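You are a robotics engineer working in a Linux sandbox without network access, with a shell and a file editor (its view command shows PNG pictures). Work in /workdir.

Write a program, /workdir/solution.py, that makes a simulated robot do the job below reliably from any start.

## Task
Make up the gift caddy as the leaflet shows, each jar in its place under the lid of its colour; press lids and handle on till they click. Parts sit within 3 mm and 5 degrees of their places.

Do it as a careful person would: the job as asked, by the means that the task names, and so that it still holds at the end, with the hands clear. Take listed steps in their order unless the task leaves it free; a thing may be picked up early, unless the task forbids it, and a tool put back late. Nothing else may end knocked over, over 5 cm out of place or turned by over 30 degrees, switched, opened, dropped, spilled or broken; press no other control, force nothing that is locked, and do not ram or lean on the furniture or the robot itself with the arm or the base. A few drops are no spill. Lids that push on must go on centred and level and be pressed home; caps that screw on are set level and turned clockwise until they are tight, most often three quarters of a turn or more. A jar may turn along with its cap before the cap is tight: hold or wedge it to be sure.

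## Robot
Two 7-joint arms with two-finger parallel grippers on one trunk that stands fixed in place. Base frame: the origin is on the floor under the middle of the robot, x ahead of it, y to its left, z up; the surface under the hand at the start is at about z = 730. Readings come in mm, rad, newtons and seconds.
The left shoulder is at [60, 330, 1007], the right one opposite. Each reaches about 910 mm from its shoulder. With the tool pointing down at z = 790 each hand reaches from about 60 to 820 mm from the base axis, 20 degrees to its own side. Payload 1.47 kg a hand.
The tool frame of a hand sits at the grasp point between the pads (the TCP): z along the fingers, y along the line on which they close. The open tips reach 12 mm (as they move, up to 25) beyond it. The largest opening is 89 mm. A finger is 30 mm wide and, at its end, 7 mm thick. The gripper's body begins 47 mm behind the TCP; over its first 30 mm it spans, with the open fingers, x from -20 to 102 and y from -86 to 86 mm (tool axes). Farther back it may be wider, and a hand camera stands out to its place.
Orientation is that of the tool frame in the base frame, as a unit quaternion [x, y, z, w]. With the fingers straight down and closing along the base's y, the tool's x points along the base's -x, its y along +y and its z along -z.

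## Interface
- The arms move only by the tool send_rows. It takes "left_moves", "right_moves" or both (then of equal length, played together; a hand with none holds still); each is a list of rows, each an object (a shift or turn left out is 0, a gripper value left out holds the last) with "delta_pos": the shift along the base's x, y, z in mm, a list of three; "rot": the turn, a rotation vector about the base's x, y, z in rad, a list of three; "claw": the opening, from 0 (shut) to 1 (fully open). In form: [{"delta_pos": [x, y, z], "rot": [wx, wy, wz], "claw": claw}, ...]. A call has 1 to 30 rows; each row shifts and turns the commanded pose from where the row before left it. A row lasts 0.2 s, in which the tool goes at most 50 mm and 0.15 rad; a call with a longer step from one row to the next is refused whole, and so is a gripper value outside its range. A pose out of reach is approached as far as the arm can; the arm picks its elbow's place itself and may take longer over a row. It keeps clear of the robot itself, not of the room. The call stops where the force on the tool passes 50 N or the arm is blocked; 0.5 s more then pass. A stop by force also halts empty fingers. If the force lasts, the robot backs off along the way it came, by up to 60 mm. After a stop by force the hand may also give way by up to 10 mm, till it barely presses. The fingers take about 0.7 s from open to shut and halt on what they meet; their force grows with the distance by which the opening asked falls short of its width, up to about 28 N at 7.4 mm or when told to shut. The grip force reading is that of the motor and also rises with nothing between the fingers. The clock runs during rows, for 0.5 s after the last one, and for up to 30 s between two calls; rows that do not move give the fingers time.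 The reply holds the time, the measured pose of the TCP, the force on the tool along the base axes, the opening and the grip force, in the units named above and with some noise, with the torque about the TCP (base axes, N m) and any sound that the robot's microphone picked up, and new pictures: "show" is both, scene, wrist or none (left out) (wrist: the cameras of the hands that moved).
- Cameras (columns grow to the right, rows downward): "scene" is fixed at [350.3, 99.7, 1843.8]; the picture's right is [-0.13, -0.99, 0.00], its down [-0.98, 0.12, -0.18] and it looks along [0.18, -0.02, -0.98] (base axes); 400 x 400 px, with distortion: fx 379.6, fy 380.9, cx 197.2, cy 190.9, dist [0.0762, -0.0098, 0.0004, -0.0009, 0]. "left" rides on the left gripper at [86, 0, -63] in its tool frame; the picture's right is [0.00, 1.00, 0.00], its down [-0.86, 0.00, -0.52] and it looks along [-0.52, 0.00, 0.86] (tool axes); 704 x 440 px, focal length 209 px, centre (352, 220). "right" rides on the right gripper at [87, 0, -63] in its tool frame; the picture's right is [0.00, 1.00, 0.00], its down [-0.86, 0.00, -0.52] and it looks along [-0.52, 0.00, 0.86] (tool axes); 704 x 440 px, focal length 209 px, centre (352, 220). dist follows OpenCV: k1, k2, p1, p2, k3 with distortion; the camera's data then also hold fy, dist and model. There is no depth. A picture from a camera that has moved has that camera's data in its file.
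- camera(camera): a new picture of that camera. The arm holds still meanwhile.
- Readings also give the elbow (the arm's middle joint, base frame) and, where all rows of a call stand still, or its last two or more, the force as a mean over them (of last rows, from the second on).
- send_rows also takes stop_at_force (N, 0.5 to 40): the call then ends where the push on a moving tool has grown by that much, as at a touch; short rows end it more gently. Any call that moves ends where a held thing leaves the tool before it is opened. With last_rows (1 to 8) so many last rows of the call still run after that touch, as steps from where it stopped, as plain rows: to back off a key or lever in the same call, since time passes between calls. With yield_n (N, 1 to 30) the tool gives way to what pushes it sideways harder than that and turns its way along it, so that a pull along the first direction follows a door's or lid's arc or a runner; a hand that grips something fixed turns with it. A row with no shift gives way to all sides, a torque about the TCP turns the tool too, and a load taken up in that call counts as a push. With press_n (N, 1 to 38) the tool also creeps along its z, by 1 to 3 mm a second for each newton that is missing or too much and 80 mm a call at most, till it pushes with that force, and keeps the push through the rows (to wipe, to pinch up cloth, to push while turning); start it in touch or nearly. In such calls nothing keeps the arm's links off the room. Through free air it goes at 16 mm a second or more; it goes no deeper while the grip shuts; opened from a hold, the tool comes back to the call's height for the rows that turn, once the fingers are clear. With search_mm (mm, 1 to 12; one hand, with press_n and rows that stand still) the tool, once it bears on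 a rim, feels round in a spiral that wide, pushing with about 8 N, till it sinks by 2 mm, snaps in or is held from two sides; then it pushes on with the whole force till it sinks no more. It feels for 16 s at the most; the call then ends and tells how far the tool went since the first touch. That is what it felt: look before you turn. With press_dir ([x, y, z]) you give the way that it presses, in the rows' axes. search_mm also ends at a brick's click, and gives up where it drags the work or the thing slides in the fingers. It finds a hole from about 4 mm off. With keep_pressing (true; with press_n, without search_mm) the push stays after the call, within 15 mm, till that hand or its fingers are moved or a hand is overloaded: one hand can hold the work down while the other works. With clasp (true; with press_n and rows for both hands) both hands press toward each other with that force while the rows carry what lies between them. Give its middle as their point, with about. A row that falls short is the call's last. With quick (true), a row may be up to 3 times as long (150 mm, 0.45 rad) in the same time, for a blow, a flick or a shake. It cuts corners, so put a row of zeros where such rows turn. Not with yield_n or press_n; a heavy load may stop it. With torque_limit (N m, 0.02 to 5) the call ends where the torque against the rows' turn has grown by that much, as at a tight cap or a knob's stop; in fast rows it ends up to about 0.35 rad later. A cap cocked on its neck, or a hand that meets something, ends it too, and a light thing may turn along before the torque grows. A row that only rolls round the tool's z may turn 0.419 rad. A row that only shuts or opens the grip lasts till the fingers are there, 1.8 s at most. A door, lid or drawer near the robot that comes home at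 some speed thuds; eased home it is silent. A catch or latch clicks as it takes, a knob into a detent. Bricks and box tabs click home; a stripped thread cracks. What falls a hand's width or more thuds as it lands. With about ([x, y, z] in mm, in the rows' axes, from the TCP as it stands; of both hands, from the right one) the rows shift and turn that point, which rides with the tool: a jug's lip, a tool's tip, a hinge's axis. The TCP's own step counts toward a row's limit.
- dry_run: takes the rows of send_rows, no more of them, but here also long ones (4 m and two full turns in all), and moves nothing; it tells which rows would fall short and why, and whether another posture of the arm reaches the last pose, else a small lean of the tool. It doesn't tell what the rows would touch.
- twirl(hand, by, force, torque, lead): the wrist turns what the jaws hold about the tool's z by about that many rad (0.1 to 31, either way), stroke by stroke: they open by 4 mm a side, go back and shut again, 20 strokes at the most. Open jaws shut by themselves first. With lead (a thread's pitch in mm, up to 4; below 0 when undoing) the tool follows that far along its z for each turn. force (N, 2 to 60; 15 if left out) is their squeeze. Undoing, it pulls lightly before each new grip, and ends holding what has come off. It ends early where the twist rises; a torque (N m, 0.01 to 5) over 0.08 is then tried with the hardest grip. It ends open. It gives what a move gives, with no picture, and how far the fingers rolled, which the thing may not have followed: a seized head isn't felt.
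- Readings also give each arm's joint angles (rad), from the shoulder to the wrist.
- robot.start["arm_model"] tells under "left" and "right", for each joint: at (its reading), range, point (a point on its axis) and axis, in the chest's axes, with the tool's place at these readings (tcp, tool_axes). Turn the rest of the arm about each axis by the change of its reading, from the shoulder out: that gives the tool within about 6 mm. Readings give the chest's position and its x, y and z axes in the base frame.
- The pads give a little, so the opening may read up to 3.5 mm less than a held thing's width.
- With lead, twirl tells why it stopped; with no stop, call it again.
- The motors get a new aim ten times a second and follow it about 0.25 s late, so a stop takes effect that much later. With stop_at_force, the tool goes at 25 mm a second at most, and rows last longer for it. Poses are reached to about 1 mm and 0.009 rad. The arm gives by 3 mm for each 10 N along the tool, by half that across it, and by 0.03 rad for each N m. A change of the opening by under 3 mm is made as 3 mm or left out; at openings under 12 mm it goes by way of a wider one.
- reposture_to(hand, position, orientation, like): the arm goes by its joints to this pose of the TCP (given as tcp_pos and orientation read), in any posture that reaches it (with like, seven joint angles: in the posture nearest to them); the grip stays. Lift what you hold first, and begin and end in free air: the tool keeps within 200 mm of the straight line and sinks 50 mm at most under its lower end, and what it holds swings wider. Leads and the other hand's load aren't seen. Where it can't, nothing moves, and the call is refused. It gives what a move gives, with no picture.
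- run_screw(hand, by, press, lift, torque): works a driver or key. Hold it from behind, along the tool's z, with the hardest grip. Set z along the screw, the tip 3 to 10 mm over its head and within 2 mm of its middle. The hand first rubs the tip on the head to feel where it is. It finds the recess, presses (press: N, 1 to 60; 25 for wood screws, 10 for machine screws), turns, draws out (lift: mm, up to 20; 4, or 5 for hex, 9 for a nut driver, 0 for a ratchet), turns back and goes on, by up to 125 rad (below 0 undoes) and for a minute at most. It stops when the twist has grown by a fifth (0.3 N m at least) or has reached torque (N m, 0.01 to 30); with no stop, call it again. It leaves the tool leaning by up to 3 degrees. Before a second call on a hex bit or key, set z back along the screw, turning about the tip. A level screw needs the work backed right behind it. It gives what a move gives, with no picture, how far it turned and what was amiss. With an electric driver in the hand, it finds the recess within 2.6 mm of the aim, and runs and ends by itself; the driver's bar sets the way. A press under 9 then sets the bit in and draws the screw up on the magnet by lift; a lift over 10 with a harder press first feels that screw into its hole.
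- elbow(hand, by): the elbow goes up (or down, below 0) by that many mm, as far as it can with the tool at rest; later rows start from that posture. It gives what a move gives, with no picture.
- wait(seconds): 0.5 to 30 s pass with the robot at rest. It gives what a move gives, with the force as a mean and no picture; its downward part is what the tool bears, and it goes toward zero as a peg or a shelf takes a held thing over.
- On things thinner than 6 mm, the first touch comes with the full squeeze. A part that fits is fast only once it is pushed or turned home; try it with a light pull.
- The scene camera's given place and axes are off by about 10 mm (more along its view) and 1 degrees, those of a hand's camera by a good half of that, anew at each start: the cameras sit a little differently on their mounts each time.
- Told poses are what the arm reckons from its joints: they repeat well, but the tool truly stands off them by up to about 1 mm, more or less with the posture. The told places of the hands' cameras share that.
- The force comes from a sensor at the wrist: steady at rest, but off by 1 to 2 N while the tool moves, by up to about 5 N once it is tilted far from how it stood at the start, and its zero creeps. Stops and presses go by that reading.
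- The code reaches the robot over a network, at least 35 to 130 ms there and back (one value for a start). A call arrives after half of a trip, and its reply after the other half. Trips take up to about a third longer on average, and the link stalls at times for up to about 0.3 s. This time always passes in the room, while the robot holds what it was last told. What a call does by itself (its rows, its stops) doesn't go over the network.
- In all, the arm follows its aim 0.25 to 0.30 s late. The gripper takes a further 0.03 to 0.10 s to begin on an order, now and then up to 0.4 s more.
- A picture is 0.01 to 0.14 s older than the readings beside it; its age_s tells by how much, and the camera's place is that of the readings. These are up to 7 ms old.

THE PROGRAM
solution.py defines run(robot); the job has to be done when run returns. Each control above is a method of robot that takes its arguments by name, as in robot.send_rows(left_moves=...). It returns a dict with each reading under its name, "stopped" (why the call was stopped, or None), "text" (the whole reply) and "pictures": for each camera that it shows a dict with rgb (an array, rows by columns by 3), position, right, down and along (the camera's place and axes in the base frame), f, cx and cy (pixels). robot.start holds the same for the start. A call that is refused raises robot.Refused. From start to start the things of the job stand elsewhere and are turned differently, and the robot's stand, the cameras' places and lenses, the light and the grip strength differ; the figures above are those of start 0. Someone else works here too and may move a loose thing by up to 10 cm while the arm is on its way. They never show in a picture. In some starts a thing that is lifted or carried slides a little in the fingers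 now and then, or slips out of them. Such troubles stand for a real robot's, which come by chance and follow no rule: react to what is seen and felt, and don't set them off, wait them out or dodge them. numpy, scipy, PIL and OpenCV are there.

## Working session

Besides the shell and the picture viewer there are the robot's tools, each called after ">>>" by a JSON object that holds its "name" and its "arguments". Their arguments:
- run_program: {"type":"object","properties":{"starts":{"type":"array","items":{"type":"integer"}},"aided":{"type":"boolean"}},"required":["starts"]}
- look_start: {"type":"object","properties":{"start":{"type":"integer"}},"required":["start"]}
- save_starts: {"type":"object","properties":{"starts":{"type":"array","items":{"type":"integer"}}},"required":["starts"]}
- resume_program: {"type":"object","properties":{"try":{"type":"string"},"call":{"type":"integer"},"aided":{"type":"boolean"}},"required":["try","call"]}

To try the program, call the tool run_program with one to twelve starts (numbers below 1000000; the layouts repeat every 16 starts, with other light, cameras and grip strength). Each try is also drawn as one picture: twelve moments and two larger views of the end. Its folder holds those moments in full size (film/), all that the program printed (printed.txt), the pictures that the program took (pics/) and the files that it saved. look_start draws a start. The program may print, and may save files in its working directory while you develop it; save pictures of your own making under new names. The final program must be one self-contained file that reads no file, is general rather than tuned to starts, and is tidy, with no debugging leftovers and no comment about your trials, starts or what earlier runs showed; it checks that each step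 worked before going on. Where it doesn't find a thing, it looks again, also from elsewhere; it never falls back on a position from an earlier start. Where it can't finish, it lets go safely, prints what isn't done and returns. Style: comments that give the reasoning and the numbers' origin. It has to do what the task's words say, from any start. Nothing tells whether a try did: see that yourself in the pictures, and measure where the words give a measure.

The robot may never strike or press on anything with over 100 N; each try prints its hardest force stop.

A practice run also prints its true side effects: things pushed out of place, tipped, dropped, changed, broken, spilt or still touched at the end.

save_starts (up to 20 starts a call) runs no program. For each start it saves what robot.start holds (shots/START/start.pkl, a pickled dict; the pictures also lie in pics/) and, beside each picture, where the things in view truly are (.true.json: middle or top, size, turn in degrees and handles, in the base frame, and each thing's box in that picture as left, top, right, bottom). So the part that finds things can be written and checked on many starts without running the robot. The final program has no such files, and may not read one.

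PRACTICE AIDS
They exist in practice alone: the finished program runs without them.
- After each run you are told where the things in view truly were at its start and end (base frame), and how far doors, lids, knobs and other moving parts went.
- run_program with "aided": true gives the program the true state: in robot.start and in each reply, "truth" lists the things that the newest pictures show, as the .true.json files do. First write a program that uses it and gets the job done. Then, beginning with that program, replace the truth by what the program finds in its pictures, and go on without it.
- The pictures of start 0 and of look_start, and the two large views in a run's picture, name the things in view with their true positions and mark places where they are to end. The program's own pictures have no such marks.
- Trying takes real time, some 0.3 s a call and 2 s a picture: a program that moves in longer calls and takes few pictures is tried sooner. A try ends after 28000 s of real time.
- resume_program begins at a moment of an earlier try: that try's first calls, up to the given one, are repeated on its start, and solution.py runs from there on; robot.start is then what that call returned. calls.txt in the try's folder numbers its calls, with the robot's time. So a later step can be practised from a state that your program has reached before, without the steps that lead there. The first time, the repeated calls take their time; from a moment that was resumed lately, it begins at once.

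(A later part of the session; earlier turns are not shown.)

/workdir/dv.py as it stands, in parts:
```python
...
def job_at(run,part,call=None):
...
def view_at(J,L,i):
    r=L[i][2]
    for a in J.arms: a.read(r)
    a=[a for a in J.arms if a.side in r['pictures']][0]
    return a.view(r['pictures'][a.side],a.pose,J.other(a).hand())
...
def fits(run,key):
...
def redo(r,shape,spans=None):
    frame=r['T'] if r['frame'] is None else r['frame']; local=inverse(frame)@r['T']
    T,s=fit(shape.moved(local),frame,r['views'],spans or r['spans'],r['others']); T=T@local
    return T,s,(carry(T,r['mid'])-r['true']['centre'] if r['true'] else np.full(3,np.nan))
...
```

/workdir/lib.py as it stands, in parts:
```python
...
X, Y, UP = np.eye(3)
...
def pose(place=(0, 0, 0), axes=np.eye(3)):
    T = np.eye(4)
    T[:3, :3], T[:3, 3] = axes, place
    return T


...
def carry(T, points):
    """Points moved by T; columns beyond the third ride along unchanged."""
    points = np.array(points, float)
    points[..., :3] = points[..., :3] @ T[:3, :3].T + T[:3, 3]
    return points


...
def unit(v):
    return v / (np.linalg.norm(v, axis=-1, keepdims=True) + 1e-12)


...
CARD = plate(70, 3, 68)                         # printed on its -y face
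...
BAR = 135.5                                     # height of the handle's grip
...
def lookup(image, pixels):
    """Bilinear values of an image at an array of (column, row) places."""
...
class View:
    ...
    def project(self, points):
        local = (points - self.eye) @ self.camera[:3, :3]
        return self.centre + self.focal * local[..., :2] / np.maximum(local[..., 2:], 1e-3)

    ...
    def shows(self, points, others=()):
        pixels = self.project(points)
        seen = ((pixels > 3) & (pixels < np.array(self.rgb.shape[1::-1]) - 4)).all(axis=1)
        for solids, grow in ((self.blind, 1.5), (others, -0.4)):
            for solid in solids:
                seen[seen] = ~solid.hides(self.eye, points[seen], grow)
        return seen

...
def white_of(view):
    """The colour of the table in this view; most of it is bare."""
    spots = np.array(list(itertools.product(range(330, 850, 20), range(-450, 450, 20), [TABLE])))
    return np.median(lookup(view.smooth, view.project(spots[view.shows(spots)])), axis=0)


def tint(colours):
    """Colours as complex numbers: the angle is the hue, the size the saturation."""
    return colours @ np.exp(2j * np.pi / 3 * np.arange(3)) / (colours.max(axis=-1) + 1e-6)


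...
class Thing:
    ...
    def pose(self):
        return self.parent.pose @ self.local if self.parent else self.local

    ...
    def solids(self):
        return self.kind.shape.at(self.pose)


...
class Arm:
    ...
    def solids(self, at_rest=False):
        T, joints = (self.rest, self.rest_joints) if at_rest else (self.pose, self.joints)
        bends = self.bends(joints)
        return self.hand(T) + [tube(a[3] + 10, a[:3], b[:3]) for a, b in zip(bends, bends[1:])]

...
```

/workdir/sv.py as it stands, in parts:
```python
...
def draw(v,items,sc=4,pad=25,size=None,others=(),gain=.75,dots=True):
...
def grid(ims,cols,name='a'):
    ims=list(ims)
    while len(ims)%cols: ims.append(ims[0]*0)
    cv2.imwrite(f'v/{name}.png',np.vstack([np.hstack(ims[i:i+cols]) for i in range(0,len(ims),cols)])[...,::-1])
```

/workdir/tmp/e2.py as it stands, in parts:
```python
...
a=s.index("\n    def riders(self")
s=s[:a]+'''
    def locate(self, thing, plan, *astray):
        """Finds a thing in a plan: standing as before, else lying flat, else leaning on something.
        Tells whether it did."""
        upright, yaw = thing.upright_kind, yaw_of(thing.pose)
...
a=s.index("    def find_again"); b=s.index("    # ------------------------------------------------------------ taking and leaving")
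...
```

```bash
cd /workdir && python ev.py 020; for s in 17 28 30; do echo == $s; tail -n 32 runs/020_start$s/dbg.txt | cut -c1-170; done; echo; grep -n -A22 "lowered" runs/020_start25/dbg.txt | tail -n 34 | cut -c1-170
```

```text
020_start17 15 yelj[-122.7  266.3  -14. ] grej[-228.7  202.1   -6. ] pinj[-291.7   28.6   -6. ] bluj[-116.4  246.8   -6. ] oraj[-217.9  320.    -6. ] ...
020_start19 15 yelj[ 2.  -0.9  0. ] yell[ 2.  -0.9  0. ] 
020_start25 15  
020_start27 15 oraj[0.6 1.9 0. ] 
020_start28 15 shod[-225.3    7.7   -2. ] shod[-140.5   23.7   -8. ] redj[-83.7 142.6  -6. ] yelj[-345.2  196.2   -6. ] grej[-23.4 401.5  -6. ] ...
020_start30 15 shod[-210.9  -65.    -2. ] shod[-186.5  -59.5   -8. ] redj[-239.    48.6   -6. ] yelj[-310.7  245.3   -6. ] grej[-97.6 364.1  -6. ] ...
== 17
 81   175   gripped 4.1 [-0.1 -0.   0. ] [-0.1  0.2  0.1]
 86   186   in hand 2 0.8 0.8  [-0.4  0.1  1. ]  ERR [ 0.1  0.3 -0.2]
 86   186   held  ERR [-0.2  0.3  0.7]
 86   186   fit caddy: 0.82 [ 0.1  0.3  0. ] [ 0.  0. -0.]  ERR [ 0.   0.3  0. ]
 88   191   entered True [  2.    0.6  38. ] [ 0.   0.1  0.1]
 89   192   flush [-1.   0.6 39.3] [ 1.9  0.5  0.1] False
 90   196   level [-1.2 -0.3 32.8] [ 0.1 -0.1  0.3] False
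 91   199   lowered [ 0.3 -0.7  0.9] [-1.7  0.1  3.4] False
 95   203   fit caddy: 0.82 [-1.6 -0.5  0. ] [ 0.   0.  -0.2]  ERR [-0.5 -0.1  0. ]
 95   203   fit second short divider: 0.67 [-2.1  0.3  1.3] [-0.1 -0.5  0. ]  ERR [-2.7  1.1  1.3]
 95   203 red jar: left cost 22.1 tilt 38 x -8 yaw 15 -> -15 [-0.1  1.  -0.1  1.1 -0.2  0.3  0.3]
101   214   fit red jar: 0.56 [ 1.3  1.1  0. ] [ 0.  0.  0.]  ERR [-0.7  1.2  0. ]
103   219   gripped 53.6 [ 1.2 -0.  -0.4] [-0.1 -0.2  0.2]
105   224   in hand 1 0.62 0.56  [-7.9 -2.1  0.3]  ERR [-0.8 -0.3  0.5]
105   224   fit caddy: 0.88 [-0.2 -0.3  0. ] [ 0.   0.  -0.1]  ERR [-0.7 -0.5  0. ]
107   229   lowered [-0.2 -0.3  0. ] [ 0.1 -0.1  1.5] False
110   233   fit caddy: 0.91 [-0.1  0.2  0. ] [ 0.  0.  0.]  ERR [-0.8 -0.3  0. ]
110   233   fit red jar: 0.59 [-0.3 -0.5  0. ] [ 0.  0. -0.]  ERR [-1.   0.4  0. ]
110   233 yellow jar: left cost 20.2 tilt 30 x -5 yaw 0 -> -60 [-0.2  0.6  0.1  1.8  0.2  0.2 -0.4]
115   240   fit yellow jar: 0.41 [ 1.3  0.3  0. ] [ 0.  0.  0.]  ERR [ 0.2  0.9  0. ]
117   245   gripped 53.6 [-0.4 -0.  -0.3] [-0.1  0.1  0.1]
118   246    [stop] stopped in row 5 (left hand): the held thing left the tool; the commanded pose is now the measured one
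118   246 TROUBLE the yellow jar slipped out of the fingers
118   246 find again yellow jar
123   254   candidate yellow jar [ 661.5  335.6  756.7] [ 0.6  0.8  0. ] 0.67  ERR [-10.  -12.4  -0.3]
123   254   candidate yellow jar [ 710.3  408.1  756.7] [-0.6 -0.8  0. ] 0.66  ERR [-0.2  2.1 -0.3]
123   254 TROUBLE no hand can set the yellow jar upright
123   254 TROUBLE no hand can set the yellow jar upright
123   254 TROUBLE no hand can set the yellow jar upright
123   254 TROUBLE no hand can set the yellow jar upright
123   254 TROUBLE no hand can set the yellow jar upright
125   260 cpu 31
== 28
 67   147   candidate first short divider [ 575.7   83.7  750.1] [ 0.9  0.2  0.3] 0.46  ERR [-1.7  1.4  7.7]
 67   147   candidate first short divider [ 754.3  111.9  750.7] [-0.9  0.4  0.3] 0.59  ERR [-0.5 35.2  0.4]
 67   147   candidate first short divider [ 668.9   45.7  750.2] [-0.9  0.3  0.2] 0.44  ERR [ 54.6 -34.4   6.5]
 67   147   candidate first short divider [ 645.2  135.   750.4] [ 1.  0.  0.] 0.42  ERR [ 69.1  48.9   2.4]
 67   147   candidate first short divider [ 762.7  113.   750.8] [-0.9  0.3 -0. ] 0.54  ERR [ 6.7 35.3 -5.5]
 67   147   candidate first short divider [ 639.9  129.6  758. ] [ 1.   0.2 -0.2] 0.43  ERR [ 63.1  45.9   5.9]
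 67   147   candidate first short divider [ 718.9  117.5  759.7] [ 0.9  0.2 -0.2] 0.45  ERR [ 0.7 38.2 -1.3]
 67   147   candidate first short divider [ 612.7   94.1  762.2] [-0.9 -0.2 -0.3] 0.4  ERR [-1.8  2.3  8.3]
 67   147   candidate first short divider [ 715.7  124.5  762.7] [-0.9  0.2 -0.3] 0.48  ERR [-39.9  44.1   0.1]
 67   147   candidate first short divider [ 704.9   82.7  773.3] [-0.8  0.1 -0.6] 0.52  ERR [-48.2   0.1   5.5]
 67   147   candidate first short divider [ 709.4  124.   772.4] [-0.8  0.1 -0.6] 0.5  ERR [-43.6  41.4   4.5]
 67   147   candidate first short divider [ 642.7   82.2  751.2] [-0.3 -0.2  0.9] 0.43  ERR [40.  -9.3 21.5]
 67   147   candidate first short divider [ 723.9  108.2  752. ] [-0.6 -0.3  0.8] 0.44  ERR [-24.8  18.9  11.3]
 67   147   candidate first short divider [ 721.6   82.2  751.7] [-0.6 -0.3  0.8] 0.46  ERR [-27.   -7.7  10.9]
 67   147   candidate first short divider [ 673.4   89.5  749.2] [ 0.8 -0.1  0.6] 0.54  ERR [-47.5   4.1   5. ]
 67   147   candidate first short divider [ 677.4  126.8  748.6] [ 0.8 -0.1  0.6] 0.53  ERR [-43.6  41.4   4.6]
 67   147   candidate first short divider [ 575.8   83.2  750.7] [ 0.9  0.2  0.3] 0.41  ERR [-1.7  1.1  8.4]
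 67   147   candidate first short divider [ 678.5  131.4  749.7] [ 0.9 -0.2  0.3] 0.51  ERR [-40.   43.8   0.2]
 67   147   candidate first short divider [ 756.6  127.   749.6] [-0.9 -0.2  0.3] 0.5  ERR [ 0.9 38.3 -1.4]
 67   147   candidate first short divider [ 678.6  136.7  749.3] [-1.  -0.2  0.2] 0.46  ERR [ 63.4  46.4   5.5]
 67   147   candidate first short divider [ 637.2   54.7  750.4] [ 1.  -0.3 -0. ] 0.42  ERR [ 60.5 -37.4   2.3]
 67   147   candidate first short divider [ 715.7   61.3  753.1] [-1.  -0.1 -0.1] 0.46  ERR [-41.1 -24.5  -4.2]
 67   147   candidate first short divider [ 632.1   59.4  759.2] [ 0.9 -0.3 -0.2] 0.42  ERR [ 54.4 -34.4   6.9]
 67   147   candidate first short divider [ 612.9   93.4  761.1] [-0.9 -0.2 -0.3] 0.42  ERR [-1.6  1.7  7.4]
 67   147   candidate first short divider [ 703.1   63.7  773.1] [-0.8  0.1 -0.6] 0.51  ERR [-49.6 -18.6   5. ]
 67   147   candidate first short divider [ 705.5   89.5  773.2] [-0.8  0.1 -0.6] 0.51  ERR [-47.3   7.2   5.1]
 67   147 TROUBLE no hand can take the first short divider to its place
 67   147 TROUBLE no hand can take the first short divider to its place
 67   147 TROUBLE no hand can take the first short divider to its place
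 67   147 TROUBLE no hand can take the first short divider to its place
 67   147 TROUBLE no hand can take the first short divider to its place
 69   179 cpu 77
== 30
 33    64 handle [ 659.7 -290.7  734. ] -0.1 0.71
 33    64 [('red', 572, 292), ('yellow', 535, 431), ('green', 752, 420), ('pink', 411, 224), ('blue', 655, 366), ('orange', 444, 325)]
 33    64 [('red', 396, -125), ('yellow', 722, -210), ('green', 425, 44), ('pink', 782, -111), ('blue', 886, -198), ('orange', 616, -154)]
 33    64 handle: right cost 32.3 tilt 55 x -42 yaw -0 -> 77 [ 0.1  0.2  0.1  2.5  0.3 -0.6 -0.2]
 33    64 long divider: left cost 15.5 tilt 0 x 0 yaw -90 -> -105 [ 0.4  0.6  0.   1.7 -0.   0.9 -1.1]
 37    87   fit long divider: 0.79 [-0.9 -0.5  0. ] [ 0.   0.  -0.5]  ERR [-1.1  0.1  0. ]
 39    91   gripped 4.2 [-0.5 -0.  -0.3] [ 0.4 -0.4 -0.2]
 44   101   in hand 2 0.81 0.81  [ 0.   0.   0.9]  ERR [-0.6 -0.6 -0.3]
 44   101   held  ERR [-0.6 -0.6  0.6]
 44   101   fit caddy: 0.66 [ 0.1 -0.8  0. ] [ 0.   0.  -0.5]  ERR [-0.5 -0.5  0. ]
 46   105   entered True [ 2.5 -0.3 37.7] [ 0.2 -0.1  0.1]
 47   107   flush [-1.1  0.2 39.5] [ 0.1 -1.4 -0.1] False
 48   110   level [-1.4  0.3 33.3] [ 0.2  0.3 -0.1] False
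 49   113   lowered [-0.2  0.5  0.9] [ 0.   1.9  3.2] False
 53   117   fit caddy: 0.69 [ 0.9  2.3  0. ] [ 0.  0. -0.]  ERR [-0.6 -0.2  0. ]
 53   117   fit long divider: 0.50 [-0.2 -0.8  0.5] [ 0.1 -0.   0. ]  ERR [ 0.  -1.   0.5]
 53   117 first short divider: left cost 14.5 tilt 0 x -26 yaw -90 -> -15 [ 0.4  0.4  0.   1.9 -0.   0.8 -1.1]
 59   127   fit first short divider: 0.70 [-0.8 -0.9  0. ] [ 0.   0.  -0.6]  ERR [-0.9 -0.5  0. ]
 61   131   gripped 4.2 [-0.1  0.  -0.3] [-0.1  0.1  0.3]
 63   134    [stop] stopped in row 5 (left hand): the held thing left the tool; the commanded pose is now the measured one
 63   134 TROUBLE the first short divider slipped out of the fingers
 63   134 find again first short divider
 70   148   candidate first short divider [ 693.8   95.8  734. ] [ 0.  0.  1.] 0.47  ERR [-43.2 -27.2  -2. ]
 70   148   candidate first short divider [ 757.   87.  734.] [ 0.  0.  1.] 0.65  ERR [ 20. -36.  -2.]
 70   148   candidate first short divider [ 766.7  122.3  734. ] [ 0.  0.  1.] 0.61  ERR [29.7 -0.7 -2. ]
 70   148   candidate first short divider [ 770.5  136.5  734. ] [ 0.  0.  1.] 0.57  ERR [33.5 13.5 -2. ]
 70   148 TROUBLE no hand can take the first short divider to its place
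 70   148 TROUBLE no hand can take the first short divider to its place
 70   148 TROUBLE no hand can take the first short divider to its place
 70   148 TROUBLE no hand can take the first short divider to its place
 70   148 TROUBLE no hand can take the first short divider to its place
 72   152 cpu 23

209-335   667    press [-1.1  0.1 14.8] [ 0.1 -0.3 -0.2] False
210-336   668    press [-1.   0.  17.7] [ 0.3 -0.3 -0.3] False
211-337   669    press [ 1.4 -0.4 20.7] [ 0.2 -0.2 -1.6] False
212-338   670    [heard] snap
213-338   670    press [ 3.5 -1.4 17.5] [-0.2 -0.1 -6.8] True
214-342   675   fit caddy: 0.79 [-0.3  0.   0. ] [ 0.   0.   0.1]  ERR [ 1.   0.4  0. ]
215-342   675   fit orange lid: 0.60 [ 0.9  0.3  0. ] [ 0.  0.  0.]
216-342   675   miss [-0.6  0.6 -0. ] True
217-342   675 card: left cost 26.1 tilt 13 x 28 yaw -90 -> -97 [-0.1  0.9  0.   1.1  0.   0.9 -1.7]
218-345   680   fit card: 0.68 [-0.2 -1.   0. ] [ 0.   0.   0.2]  ERR [-0.3  0.1  0. ]
219-347   684   gripped 4.0 [-0.2 -0.   0.5] [-3.3 -0.2  0.8]
220-353   696   in hand 2 0.72 0.72  [-0.1 -0.6  0.1]  ERR [ 0.1  0.1  1.2]
221-353   696   held  ERR [-0.  -0.6  1.4]
222-353   696   fit caddy: 0.80 [-0.4 -0.1  0. ] [ 0.  0. -0.]  ERR [ 0.6  0.4  0. ]
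223-355   705   entered True [ 2.1  1.6  7.6] [-0.1  0.1 -0.2]
224-356   706   flush [-0.   1.9  6.4] [-2.1 -3.1  1.6] False
225-357   713   level [-1.7  1.8  1.8] [-0.3 -2.9  0.4] False
226:358   714   lowered [ 0.7  1.9 -2. ] [ 0.3 -2.2  1. ] False
227-362   718   fit caddy: 0.69 [ 0.9  1.6  0. ] [ 0.   0.  -0.5]  ERR [ 0.5  0.   0. ]
228-362   718   fit card: 0.39 [-0.  -0.2  4.6] [ 0. -0.  0.]  ERR [-0.4 -0.7  4.6]
229-362   718   fit caddy: 0.70 [-0.  0.  0.] [ 0.  0.  0.]  ERR [ 0.5  0.   0. ]
230-362   718   fit card: 0.39 [-0.  -0.3  4.6] [-0.1  0.  -0. ]  ERR [-0.4 -0.8  4.6]
231-362   718 TROUBLE the card doesn't sit right
232-362   718 find again card
233-370   736   candidate card [ 798.4  317.5  734. ] [ 0.  0.  1.] 0.43  ERR [ 135.4  122.5    0. ]
234-370   736   candidate card [ 650.1  126.4  734. ] [ 0.  0.  1.] 0.4  ERR [-12.9 -68.6   0. ]
235-370   736   candidate card [ 889.6  307.8  734. ] [ 0.  0.  1.] 0.44  ERR [ 226.6  112.8    0. ]
236-370   736   candidate card [ 860.4  220.4  734. ] [ 0.  0.  1.] 0.65  ERR [ 197.4   25.4    0. ]
237-370   736 TROUBLE no hand can take the card to its place
238-370   736 TROUBLE no hand can take the card to its place
239-370   736 TROUBLE no hand can take the card to its place
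240-370   736 TROUBLE no hand can take the card to its place
241-370   736 TROUBLE no hand can take the card to its place
242-372   740 cpu 65
```

```bash
cd /workdir && cat sv.py logs.py && cat > t_tmp.py <<'E'
from dv import *
ims=[]
for run,part,calls,c in (('020_start28',1,(63,65,67),(596,87,748)),('020_start30',1,(66,68,70),(533,79,748)),('020_start17',4,(119,121,123),(691,377,757))):
    J,L=job_at(run,part)
    pics=[i for i in range(calls[0]-3,calls[-1]+1) if L[i][2].get('pictures')]
    print(pics)
    row=[]
    for i in pics[-3:]:
        v=view_at(J,L,i); p=v.project(np.array([c],float))[0]
        x0,y0=int(np.clip(p[0]-110,0,704-220)),int(np.clip(p[1]-80,0,440-160))
        row.append(cv2.resize(v.rgb[y0:y0+160,x0:x0+220],(440,320),interpolation=cv2.INTER_CUBIC))
    while len(row)<3: row.append(row[0]*0)
    ims.append(np.hstack(row))
cv2.imwrite('v/a.png',np.vstack(ims)[:,:,::-1])
E
python t_tmp.py
```

```text
import logs,pickle,glob,numpy as np
from lib import *
RUNS={s:(f'010_start{s}' if s<3 else f'011_start{s}') for s in range(15)}
def tool_of(r,h): return pose(r[h+'_tcp_pos'],Rotation.from_quat(r[h+'_orientation']).as_matrix())
def cam_of(p): return pose(p['position'],Rotation.from_matrix(np.array([p['right'],p['down'],p['along']]).T).as_matrix())
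def survey(s):
    L=logs.load(RUNS[s]); out={'left':[],'right':[]}; T={}
    for n,kw,r in L:
        for t in r.get('truth') or []: T[t['name']+(str(int(t['centre'][0])) if 'short' in t['name'] else '')]=t
        if n=='camera':
            h=kw['camera']
            if h!='scene': out[h].append((r['pictures'][h],tool_of(last,h)))
        else: last=r
    return out,T,L[0][2]
def views(s,per_view=False):
    C=pickle.load(open('cal.pkl','rb')); o,T,st=survey(s); V={}
    for h in o:
        mount,pts,cams=C[s,h]
        V[h]=[View(p,c if per_view else t@mount,[b.placed(t) for b in fingers(88.8)+HAND_BODY[:1]]) for (p,t),c in zip(o[h],cams)]
    return V,T
def strength(view,edges,T,solids):
    p,w=view.outline(edges,T); ok=view.shows(p,solids)
    if not ok.any(): return np.zeros(0)
    p,w=p[ok],w[ok]; px=view.project(p); a=unit(view.project(p+w)-px); n=a[:,::-1]*(1,-1)
    c1,c2=lookup(view.smooth,px+.5*n),lookup(view.smooth,px-.5*n); g=np.linalg.norm(c1-c2,axis=1)/(np.linalg.norm(c1+c2,axis=1)/2+60)
    return g/(g+.05)
def true_pose(t):
    n=t['name']; c=np.array(t['centre']); yaw=t['yaw']
    if 'caddy' in n:
        T=standing(c[0],c[1],730,yaw+90); return shifted(T,4*T[:3,0])
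    return standing(c[0],c[1],t['foot_top_z'][0],yaw)
def snap(run,name,k=0,opening=60):
    C=pickle.load(open('cal.pkl','rb')); p=pickle.load(open(sorted(glob.glob(f'runs/{run}*/snap*_{name}.pkl'))[k],'rb'))
    t=pose(p['tcp'],Rotation.from_quat(p['quat']).as_matrix()); v=View(p,t@C[0,p['hand']][0],[b.placed(t) for b in fingers(opening)+HAND_BODY[:1]]); v.tool=t
    return v
def draw(v,items,sc=4,pad=25,size=None,others=(),gain=.75,dots=True):
    P=np.vstack([v.project(v.outline(sh.edges,T)[0]) for sh,T in items]); lo=np.clip(P.min(0)-pad,0,None).astype(int); hi=np.minimum(P.max(0)+pad,(704,440)).astype(int)
    if (hi-lo).min()<5: return np.zeros((size or 100,size or 100,3),np.uint8)
    if size: sc=size/(hi-lo).max()
    im=cv2.resize((255*(v.rgb[lo[1]:hi[1],lo[0]:hi[0]]/255.)**gain).astype(np.uint8),None,fx=sc,fy=sc,interpolation=cv2.INTER_CUBIC)
    for sh,T in items if dots else []:
        p=v.outline(sh.edges,T)[0]; ok=v.shows(p,sh.at(T)+list(others))
        for q in (v.project(p[ok])-lo+.5)*sc-.5: cv2.circle(im,tuple((q*16).astype(int)),14,(0,255,255),-1,cv2.LINE_AA,4)
    if size: im=cv2.copyMakeBorder(im[:size,:size],0,max(0,size-im.shape[0]),0,max(0,size-im.shape[1]),0)
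    return im
def grid(ims,cols,name='a'):
    ims=list(ims)
    while len(ims)%cols: ims.append(ims[0]*0)
    cv2.imwrite(f'v/{name}.png',np.vstack([np.hstack(ims[i:i+cols]) for i in range(0,len(ims),cols)])[...,::-1])
import pickle,cv2,glob,numpy as np
def load(run):
    d=sorted(glob.glob(f'runs/{run}*'))[-1] if '/' not in run else run
    f=open(d+'/log.pkl','rb'); out=[]
    while True:
        try: n,kw,r=pickle.load(f)
        except (EOFError,pickle.UnpicklingError): break
        if isinstance(r,dict) and r.get('pictures'):
            for v in r['pictures'].values(): v['rgb']=cv2.imdecode(v['rgb'],1)
        out.append((n,kw,r))
    return out
class Refused(Exception): pass
class End(BaseException): pass
class Replay:
    Refused=Refused
    def __init__(s,run,strict=True):
        s.log=load(run); s.start=s.log[0][2]; s.i=0; s.strict=strict
    def __getattr__(s,name):
        def call(**kw):
            s.i+=1
            if s.i>=len(s.log): raise End('log ended')
            n,k,r=s.log[s.i]
            if n!=name: raise End(f'call {s.i}: log has {n}, program called {name}')
            if isinstance(r,str): raise Refused(r)
            return r
        return call
[63, 65, 67]
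[66, 68, 70]
[121, 123]
```

View /workdir/v/a.png

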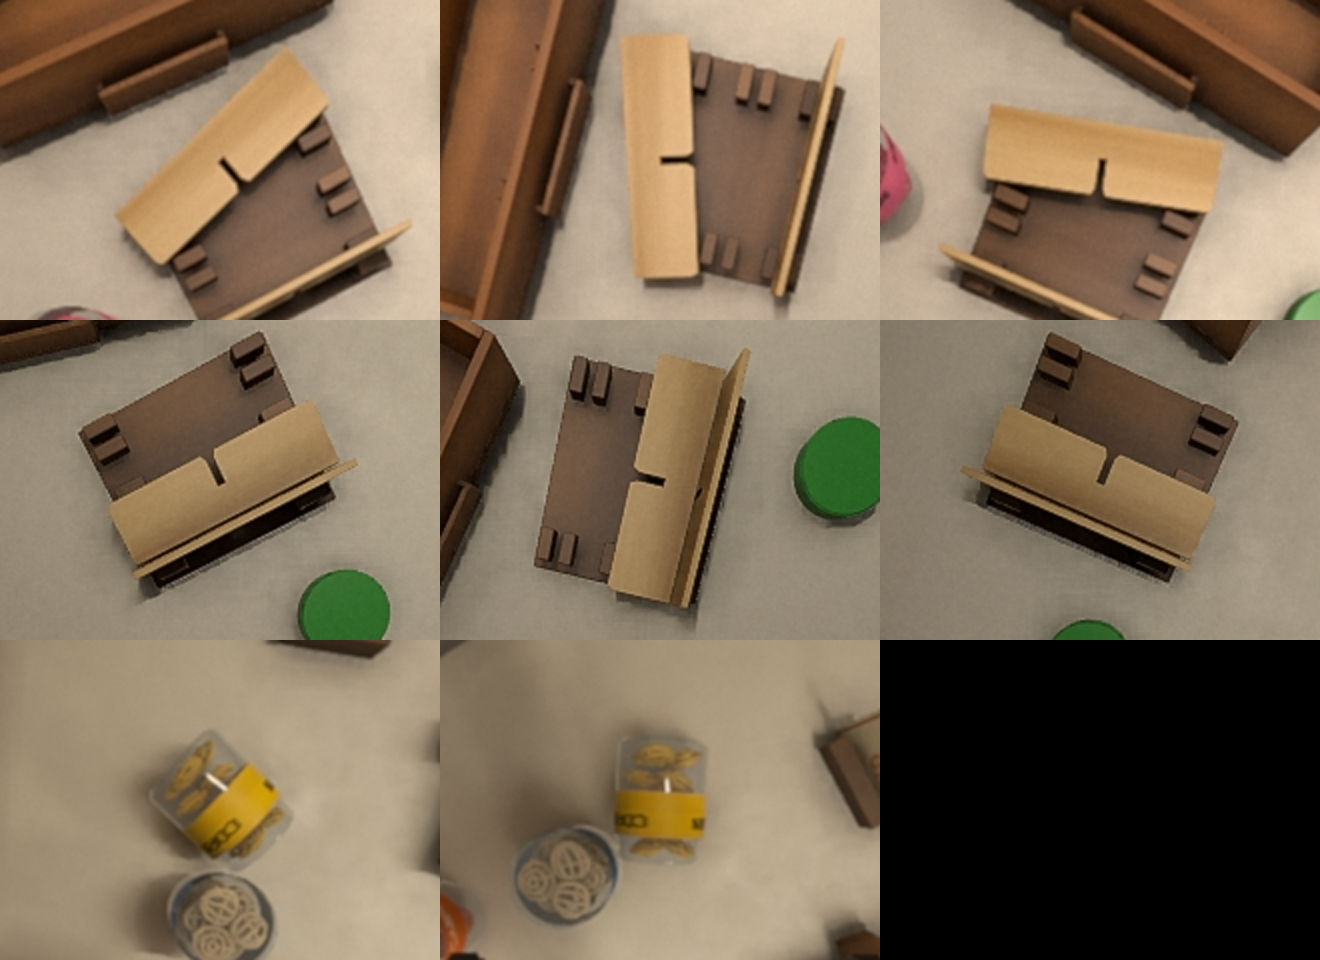

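```bash
cd /workdir && cat > t_tmp.py <<'E'
from dv import *
F=[r for r in fits('020_start25','card') if r['placed']]
r=F[0]; ims=[]
for sp in (dict(x=1,y=1,z=1),dict(x=4,z=6,pitch=3),dict(x=3,y=2,z=1,roll=3)):
    print(sp,redo(r,CARD,sp)[1:])
for v in r['views']:
    ims+=[draw(v,[(CARD,r['T'])],size=400,others=r['others'],dots=False),draw(v,[(CARD,r['T'])],size=400,others=r['others'])]
grid(ims,2)
E
python t_tmp.py
```

```text
{'x': 1, 'y': 1, 'z': 1} (0.37050234358763245, array([ 0.4, -0.9,  0. ]))
{'x': 4, 'z': 6, 'pitch': 3} (0.39046042917331686, array([-0.4, -0.7,  4.6]))
{'x': 3, 'y': 2, 'z': 1, 'roll': 3} (0.5863956455334879, array([ 0.6, -1.1,  0.2]))
```

View /workdir/v/a.png

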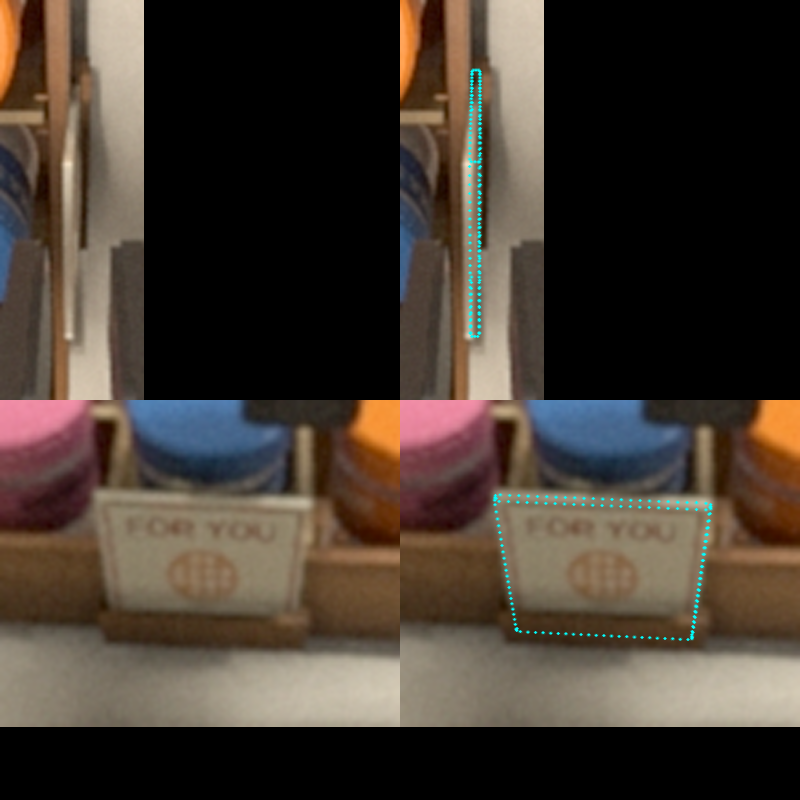

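```bash
cd /workdir && grep -n "POCKET\b" src/*.py; cat > t_tmp.py <<'E'
from dv import *
import os
def col(P,F,V,S):
    out=[]
    for v in V:
        ok=v.shows(P,S)&((unit(v.eye-P)*F).sum(1)>0.3)
        if ok.sum()>3: out.append(np.median(lookup(v.smooth,v.project(P[ok]))/white_of(v),axis=0))
    if not out: return 'none'
    t=tint(np.array(out)); b=np.array(out).max(1)
    return f"h{np.degrees(np.angle(t)).min():.0f}..{np.degrees(np.angle(t)).max():.0f} s{abs(t).min():.2f}..{abs(t).max():.2f} b{b.min():.2f}..{b.max():.2f}"
for d in sorted(glob.glob('runs/020*')+glob.glob('runs/018*')):
    run=d[5:]
    J,L=job_at(run,0); V=[view_at(J,L,i) for i in range(3,34) if isinstance(L[i][2],dict) and L[i][2].get('pictures')]
    S=J.solids(); dv_=J.dividers[2]
    P=np.array([(x,s*2.3,z) for x in range(-60,61,10) for z in (20,27,34) for s in(1,-1)]); F=np.array([(0,np.sign(p[1]),0) for p in P])
    a=col(carry(dv_.pose,P),F@dv_.pose[:3,:3].T,V,S)
    P=np.array([(x,y,6.3) for x in range(-50,51,10) for y in range(-90,91,10)])
    b=col(carry(J.caddy.pose,P),UP,V,S)
    P=np.array([(x,y,46.3) for x in (-73,73) for y in range(-90,91,10)])
    c=col(carry(J.caddy.pose,P),UP,V,S)
    P=np.array([(x,0,BAR+8.1) for x in range(-35,36,5)])
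    e=col(carry(J.handle.pose,P),UP,V,S)
    print(run,'div',a,'| floor',b,'| rim',c,'| grip',e)
for run,part,calls,c in (('020_start28',1,(63,65,67),(596,95,750)),('020_start30',1,(66,68,70),(533,50,750))):
    J,L=job_at(run,part); V=[view_at(J,L,i) for i in calls]
    print(col(np.array([c]*5,float)+(0,25*(run[-1]=='8'),0),UP,V,[]))
E
python t_tmp.py
```

```text
src/35_kit.py:40:POCKET = Shape([box((-84, -76), (-40, 40), (0, 20))],
018_start17 div h35..38 s0.44..0.46 b0.46..0.49 | floor h22..31 s0.32..0.52 b0.61..0.89 | rim h21..31 s0.30..0.47 b0.68..0.95 | grip h-2..1 s0.47..0.62 b0.62..0.87
018_start18 div h33..34 s0.43..0.48 b0.44..0.52 | floor h23..31 s0.31..0.52 b0.72..0.96 | rim h-152..40 s0.03..0.78 b0.29..0.91 | grip h-1..1 s0.44..0.59 b0.80..0.90
018_start21 div h35..37 s0.45..0.48 b0.43..0.50 | floor h22..28 s0.30..0.51 b0.61..0.93 | rim h24..28 s0.27..0.47 b0.72..1.01 | grip h-2..1 s0.47..0.62 b0.60..0.82
018_start22 div h34..38 s0.44..0.47 b0.46..0.49 | floor h22..30 s0.30..0.52 b0.64..0.91 | rim h23..31 s0.27..0.73 b0.39..0.92 | grip h-2..2 s0.45..0.62 b0.65..0.84
018_start23 div h33..40 s0.45..0.48 b0.44..0.50 | floor h21..31 s0.27..0.51 b0.68..0.95 | rim h20..31 s0.26..0.47 b0.76..1.02 | grip h-3..2 s0.47..0.61 b0.61..0.87
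018_start24 div h33..36 s0.43..0.45 b0.47..0.49 | floor h20..29 s0.29..0.53 b0.66..0.91 | rim h23..32 s0.32..0.52 b0.56..0.96 | grip h-3..1 s0.46..0.63 b0.68..0.93
018_start25 div h34..36 s0.45..0.48 b0.38..0.53 | floor h26..29 s0.29..0.52 b0.72..0.90 | rim h24..28 s0.30..0.48 b0.66..0.90 | grip h-4..1 s0.28..0.59 b0.75..0.88
018_start26 div h35..40 s0.44..0.45 b0.49..0.53 | floor h24..31 s0.29..0.51 b0.66..0.97 | rim h22..33 s0.30..0.47 b0.73..1.00 | grip h-1..0 s0.46..0.60 b0.67..0.88
018_start27 div h35..38 s0.48..0.49 b0.42..0.46 | floor h24..38 s0.26..0.52 b0.63..0.93 | rim h20..37 s0.27..0.75 b0.27..0.74 | grip h-9..1 s0.26..0.61 b0.74..0.90
018_start28 div h35..37 s0.43..0.45 b0.49..0.53 | floor h22..31 s0.30..0.52 b0.63..0.93 | rim h19..33 s0.31..0.48 b0.76..0.98 | grip h-2..1 s0.46..0.61 b0.63..0.83
018_start30 div h35..38 s0.48..0.50 b0.47..0.51 | floor h24..30 s0.28..0.53 b0.65..0.91 | rim h21..28 s0.29..0.49 b0.71..0.93 | grip h-2..2 s0.47..0.61 b0.58..0.81
018_start31 div h33..36 s0.42..0.46 b0.46..0.51 | floor h24..32 s0.28..0.51 b0.66..0.95 | rim h24..31 s0.26..0.46 b0.74..1.02 | grip h-5..1 s0.27..0.56 b0.76..0.96
020_start17 div h35..37 s0.43..0.46 b0.46..0.51 | floor h20..31 s0.32..0.52 b0.61..0.90 | rim h22..30 s0.31..0.48 b0.68..0.96 | grip h-2..1 s0.47..0.62 b0.63..0.87
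020_start19 div h36..38 s0.45..0.47 b0.47..0.49 | floor h22..30 s0.30..0.52 b0.76..0.92 | rim h23..29 s0.31..0.48 b0.75..1.00 | grip h-2..2 s0.48..0.62 b0.63..0.90
020_start25 div h34..35 s0.45..0.48 b0.37..0.49 | floor h25..29 s0.29..0.52 b0.72..0.91 | rim h24..29 s0.31..0.49 b0.67..0.90 | grip h-5..1 s0.27..0.59 b0.75..0.88
020_start27 div h35..36 s0.48..0.49 b0.44..0.45 | floor h24..31 s0.26..0.52 b0.55..0.93 | rim h21..34 s0.26..0.75 b0.27..0.78 | grip h-6..2 s0.28..0.61 b0.74..0.89
020_start28 div h35..40 s0.42..0.45 b0.49..0.52 | floor h22..30 s0.30..0.52 b0.62..0.93 | rim h23..31 s0.30..0.47 b0.75..0.98 | grip h-2..1 s0.47..0.61 b0.64..0.83
020_start30 div h34..36 s0.46..0.48 b0.46..0.53 | floor h23..30 s0.28..0.54 b0.66..0.91 | rim h22..27 s0.29..0.50 b0.58..0.93 | grip h-2..1 s0.47..0.62 b0.59..0.80
h38..39 s0.20..0.33 b1.01..1.28
h35..40 s0.21..0.26 b1.03..1.26
```

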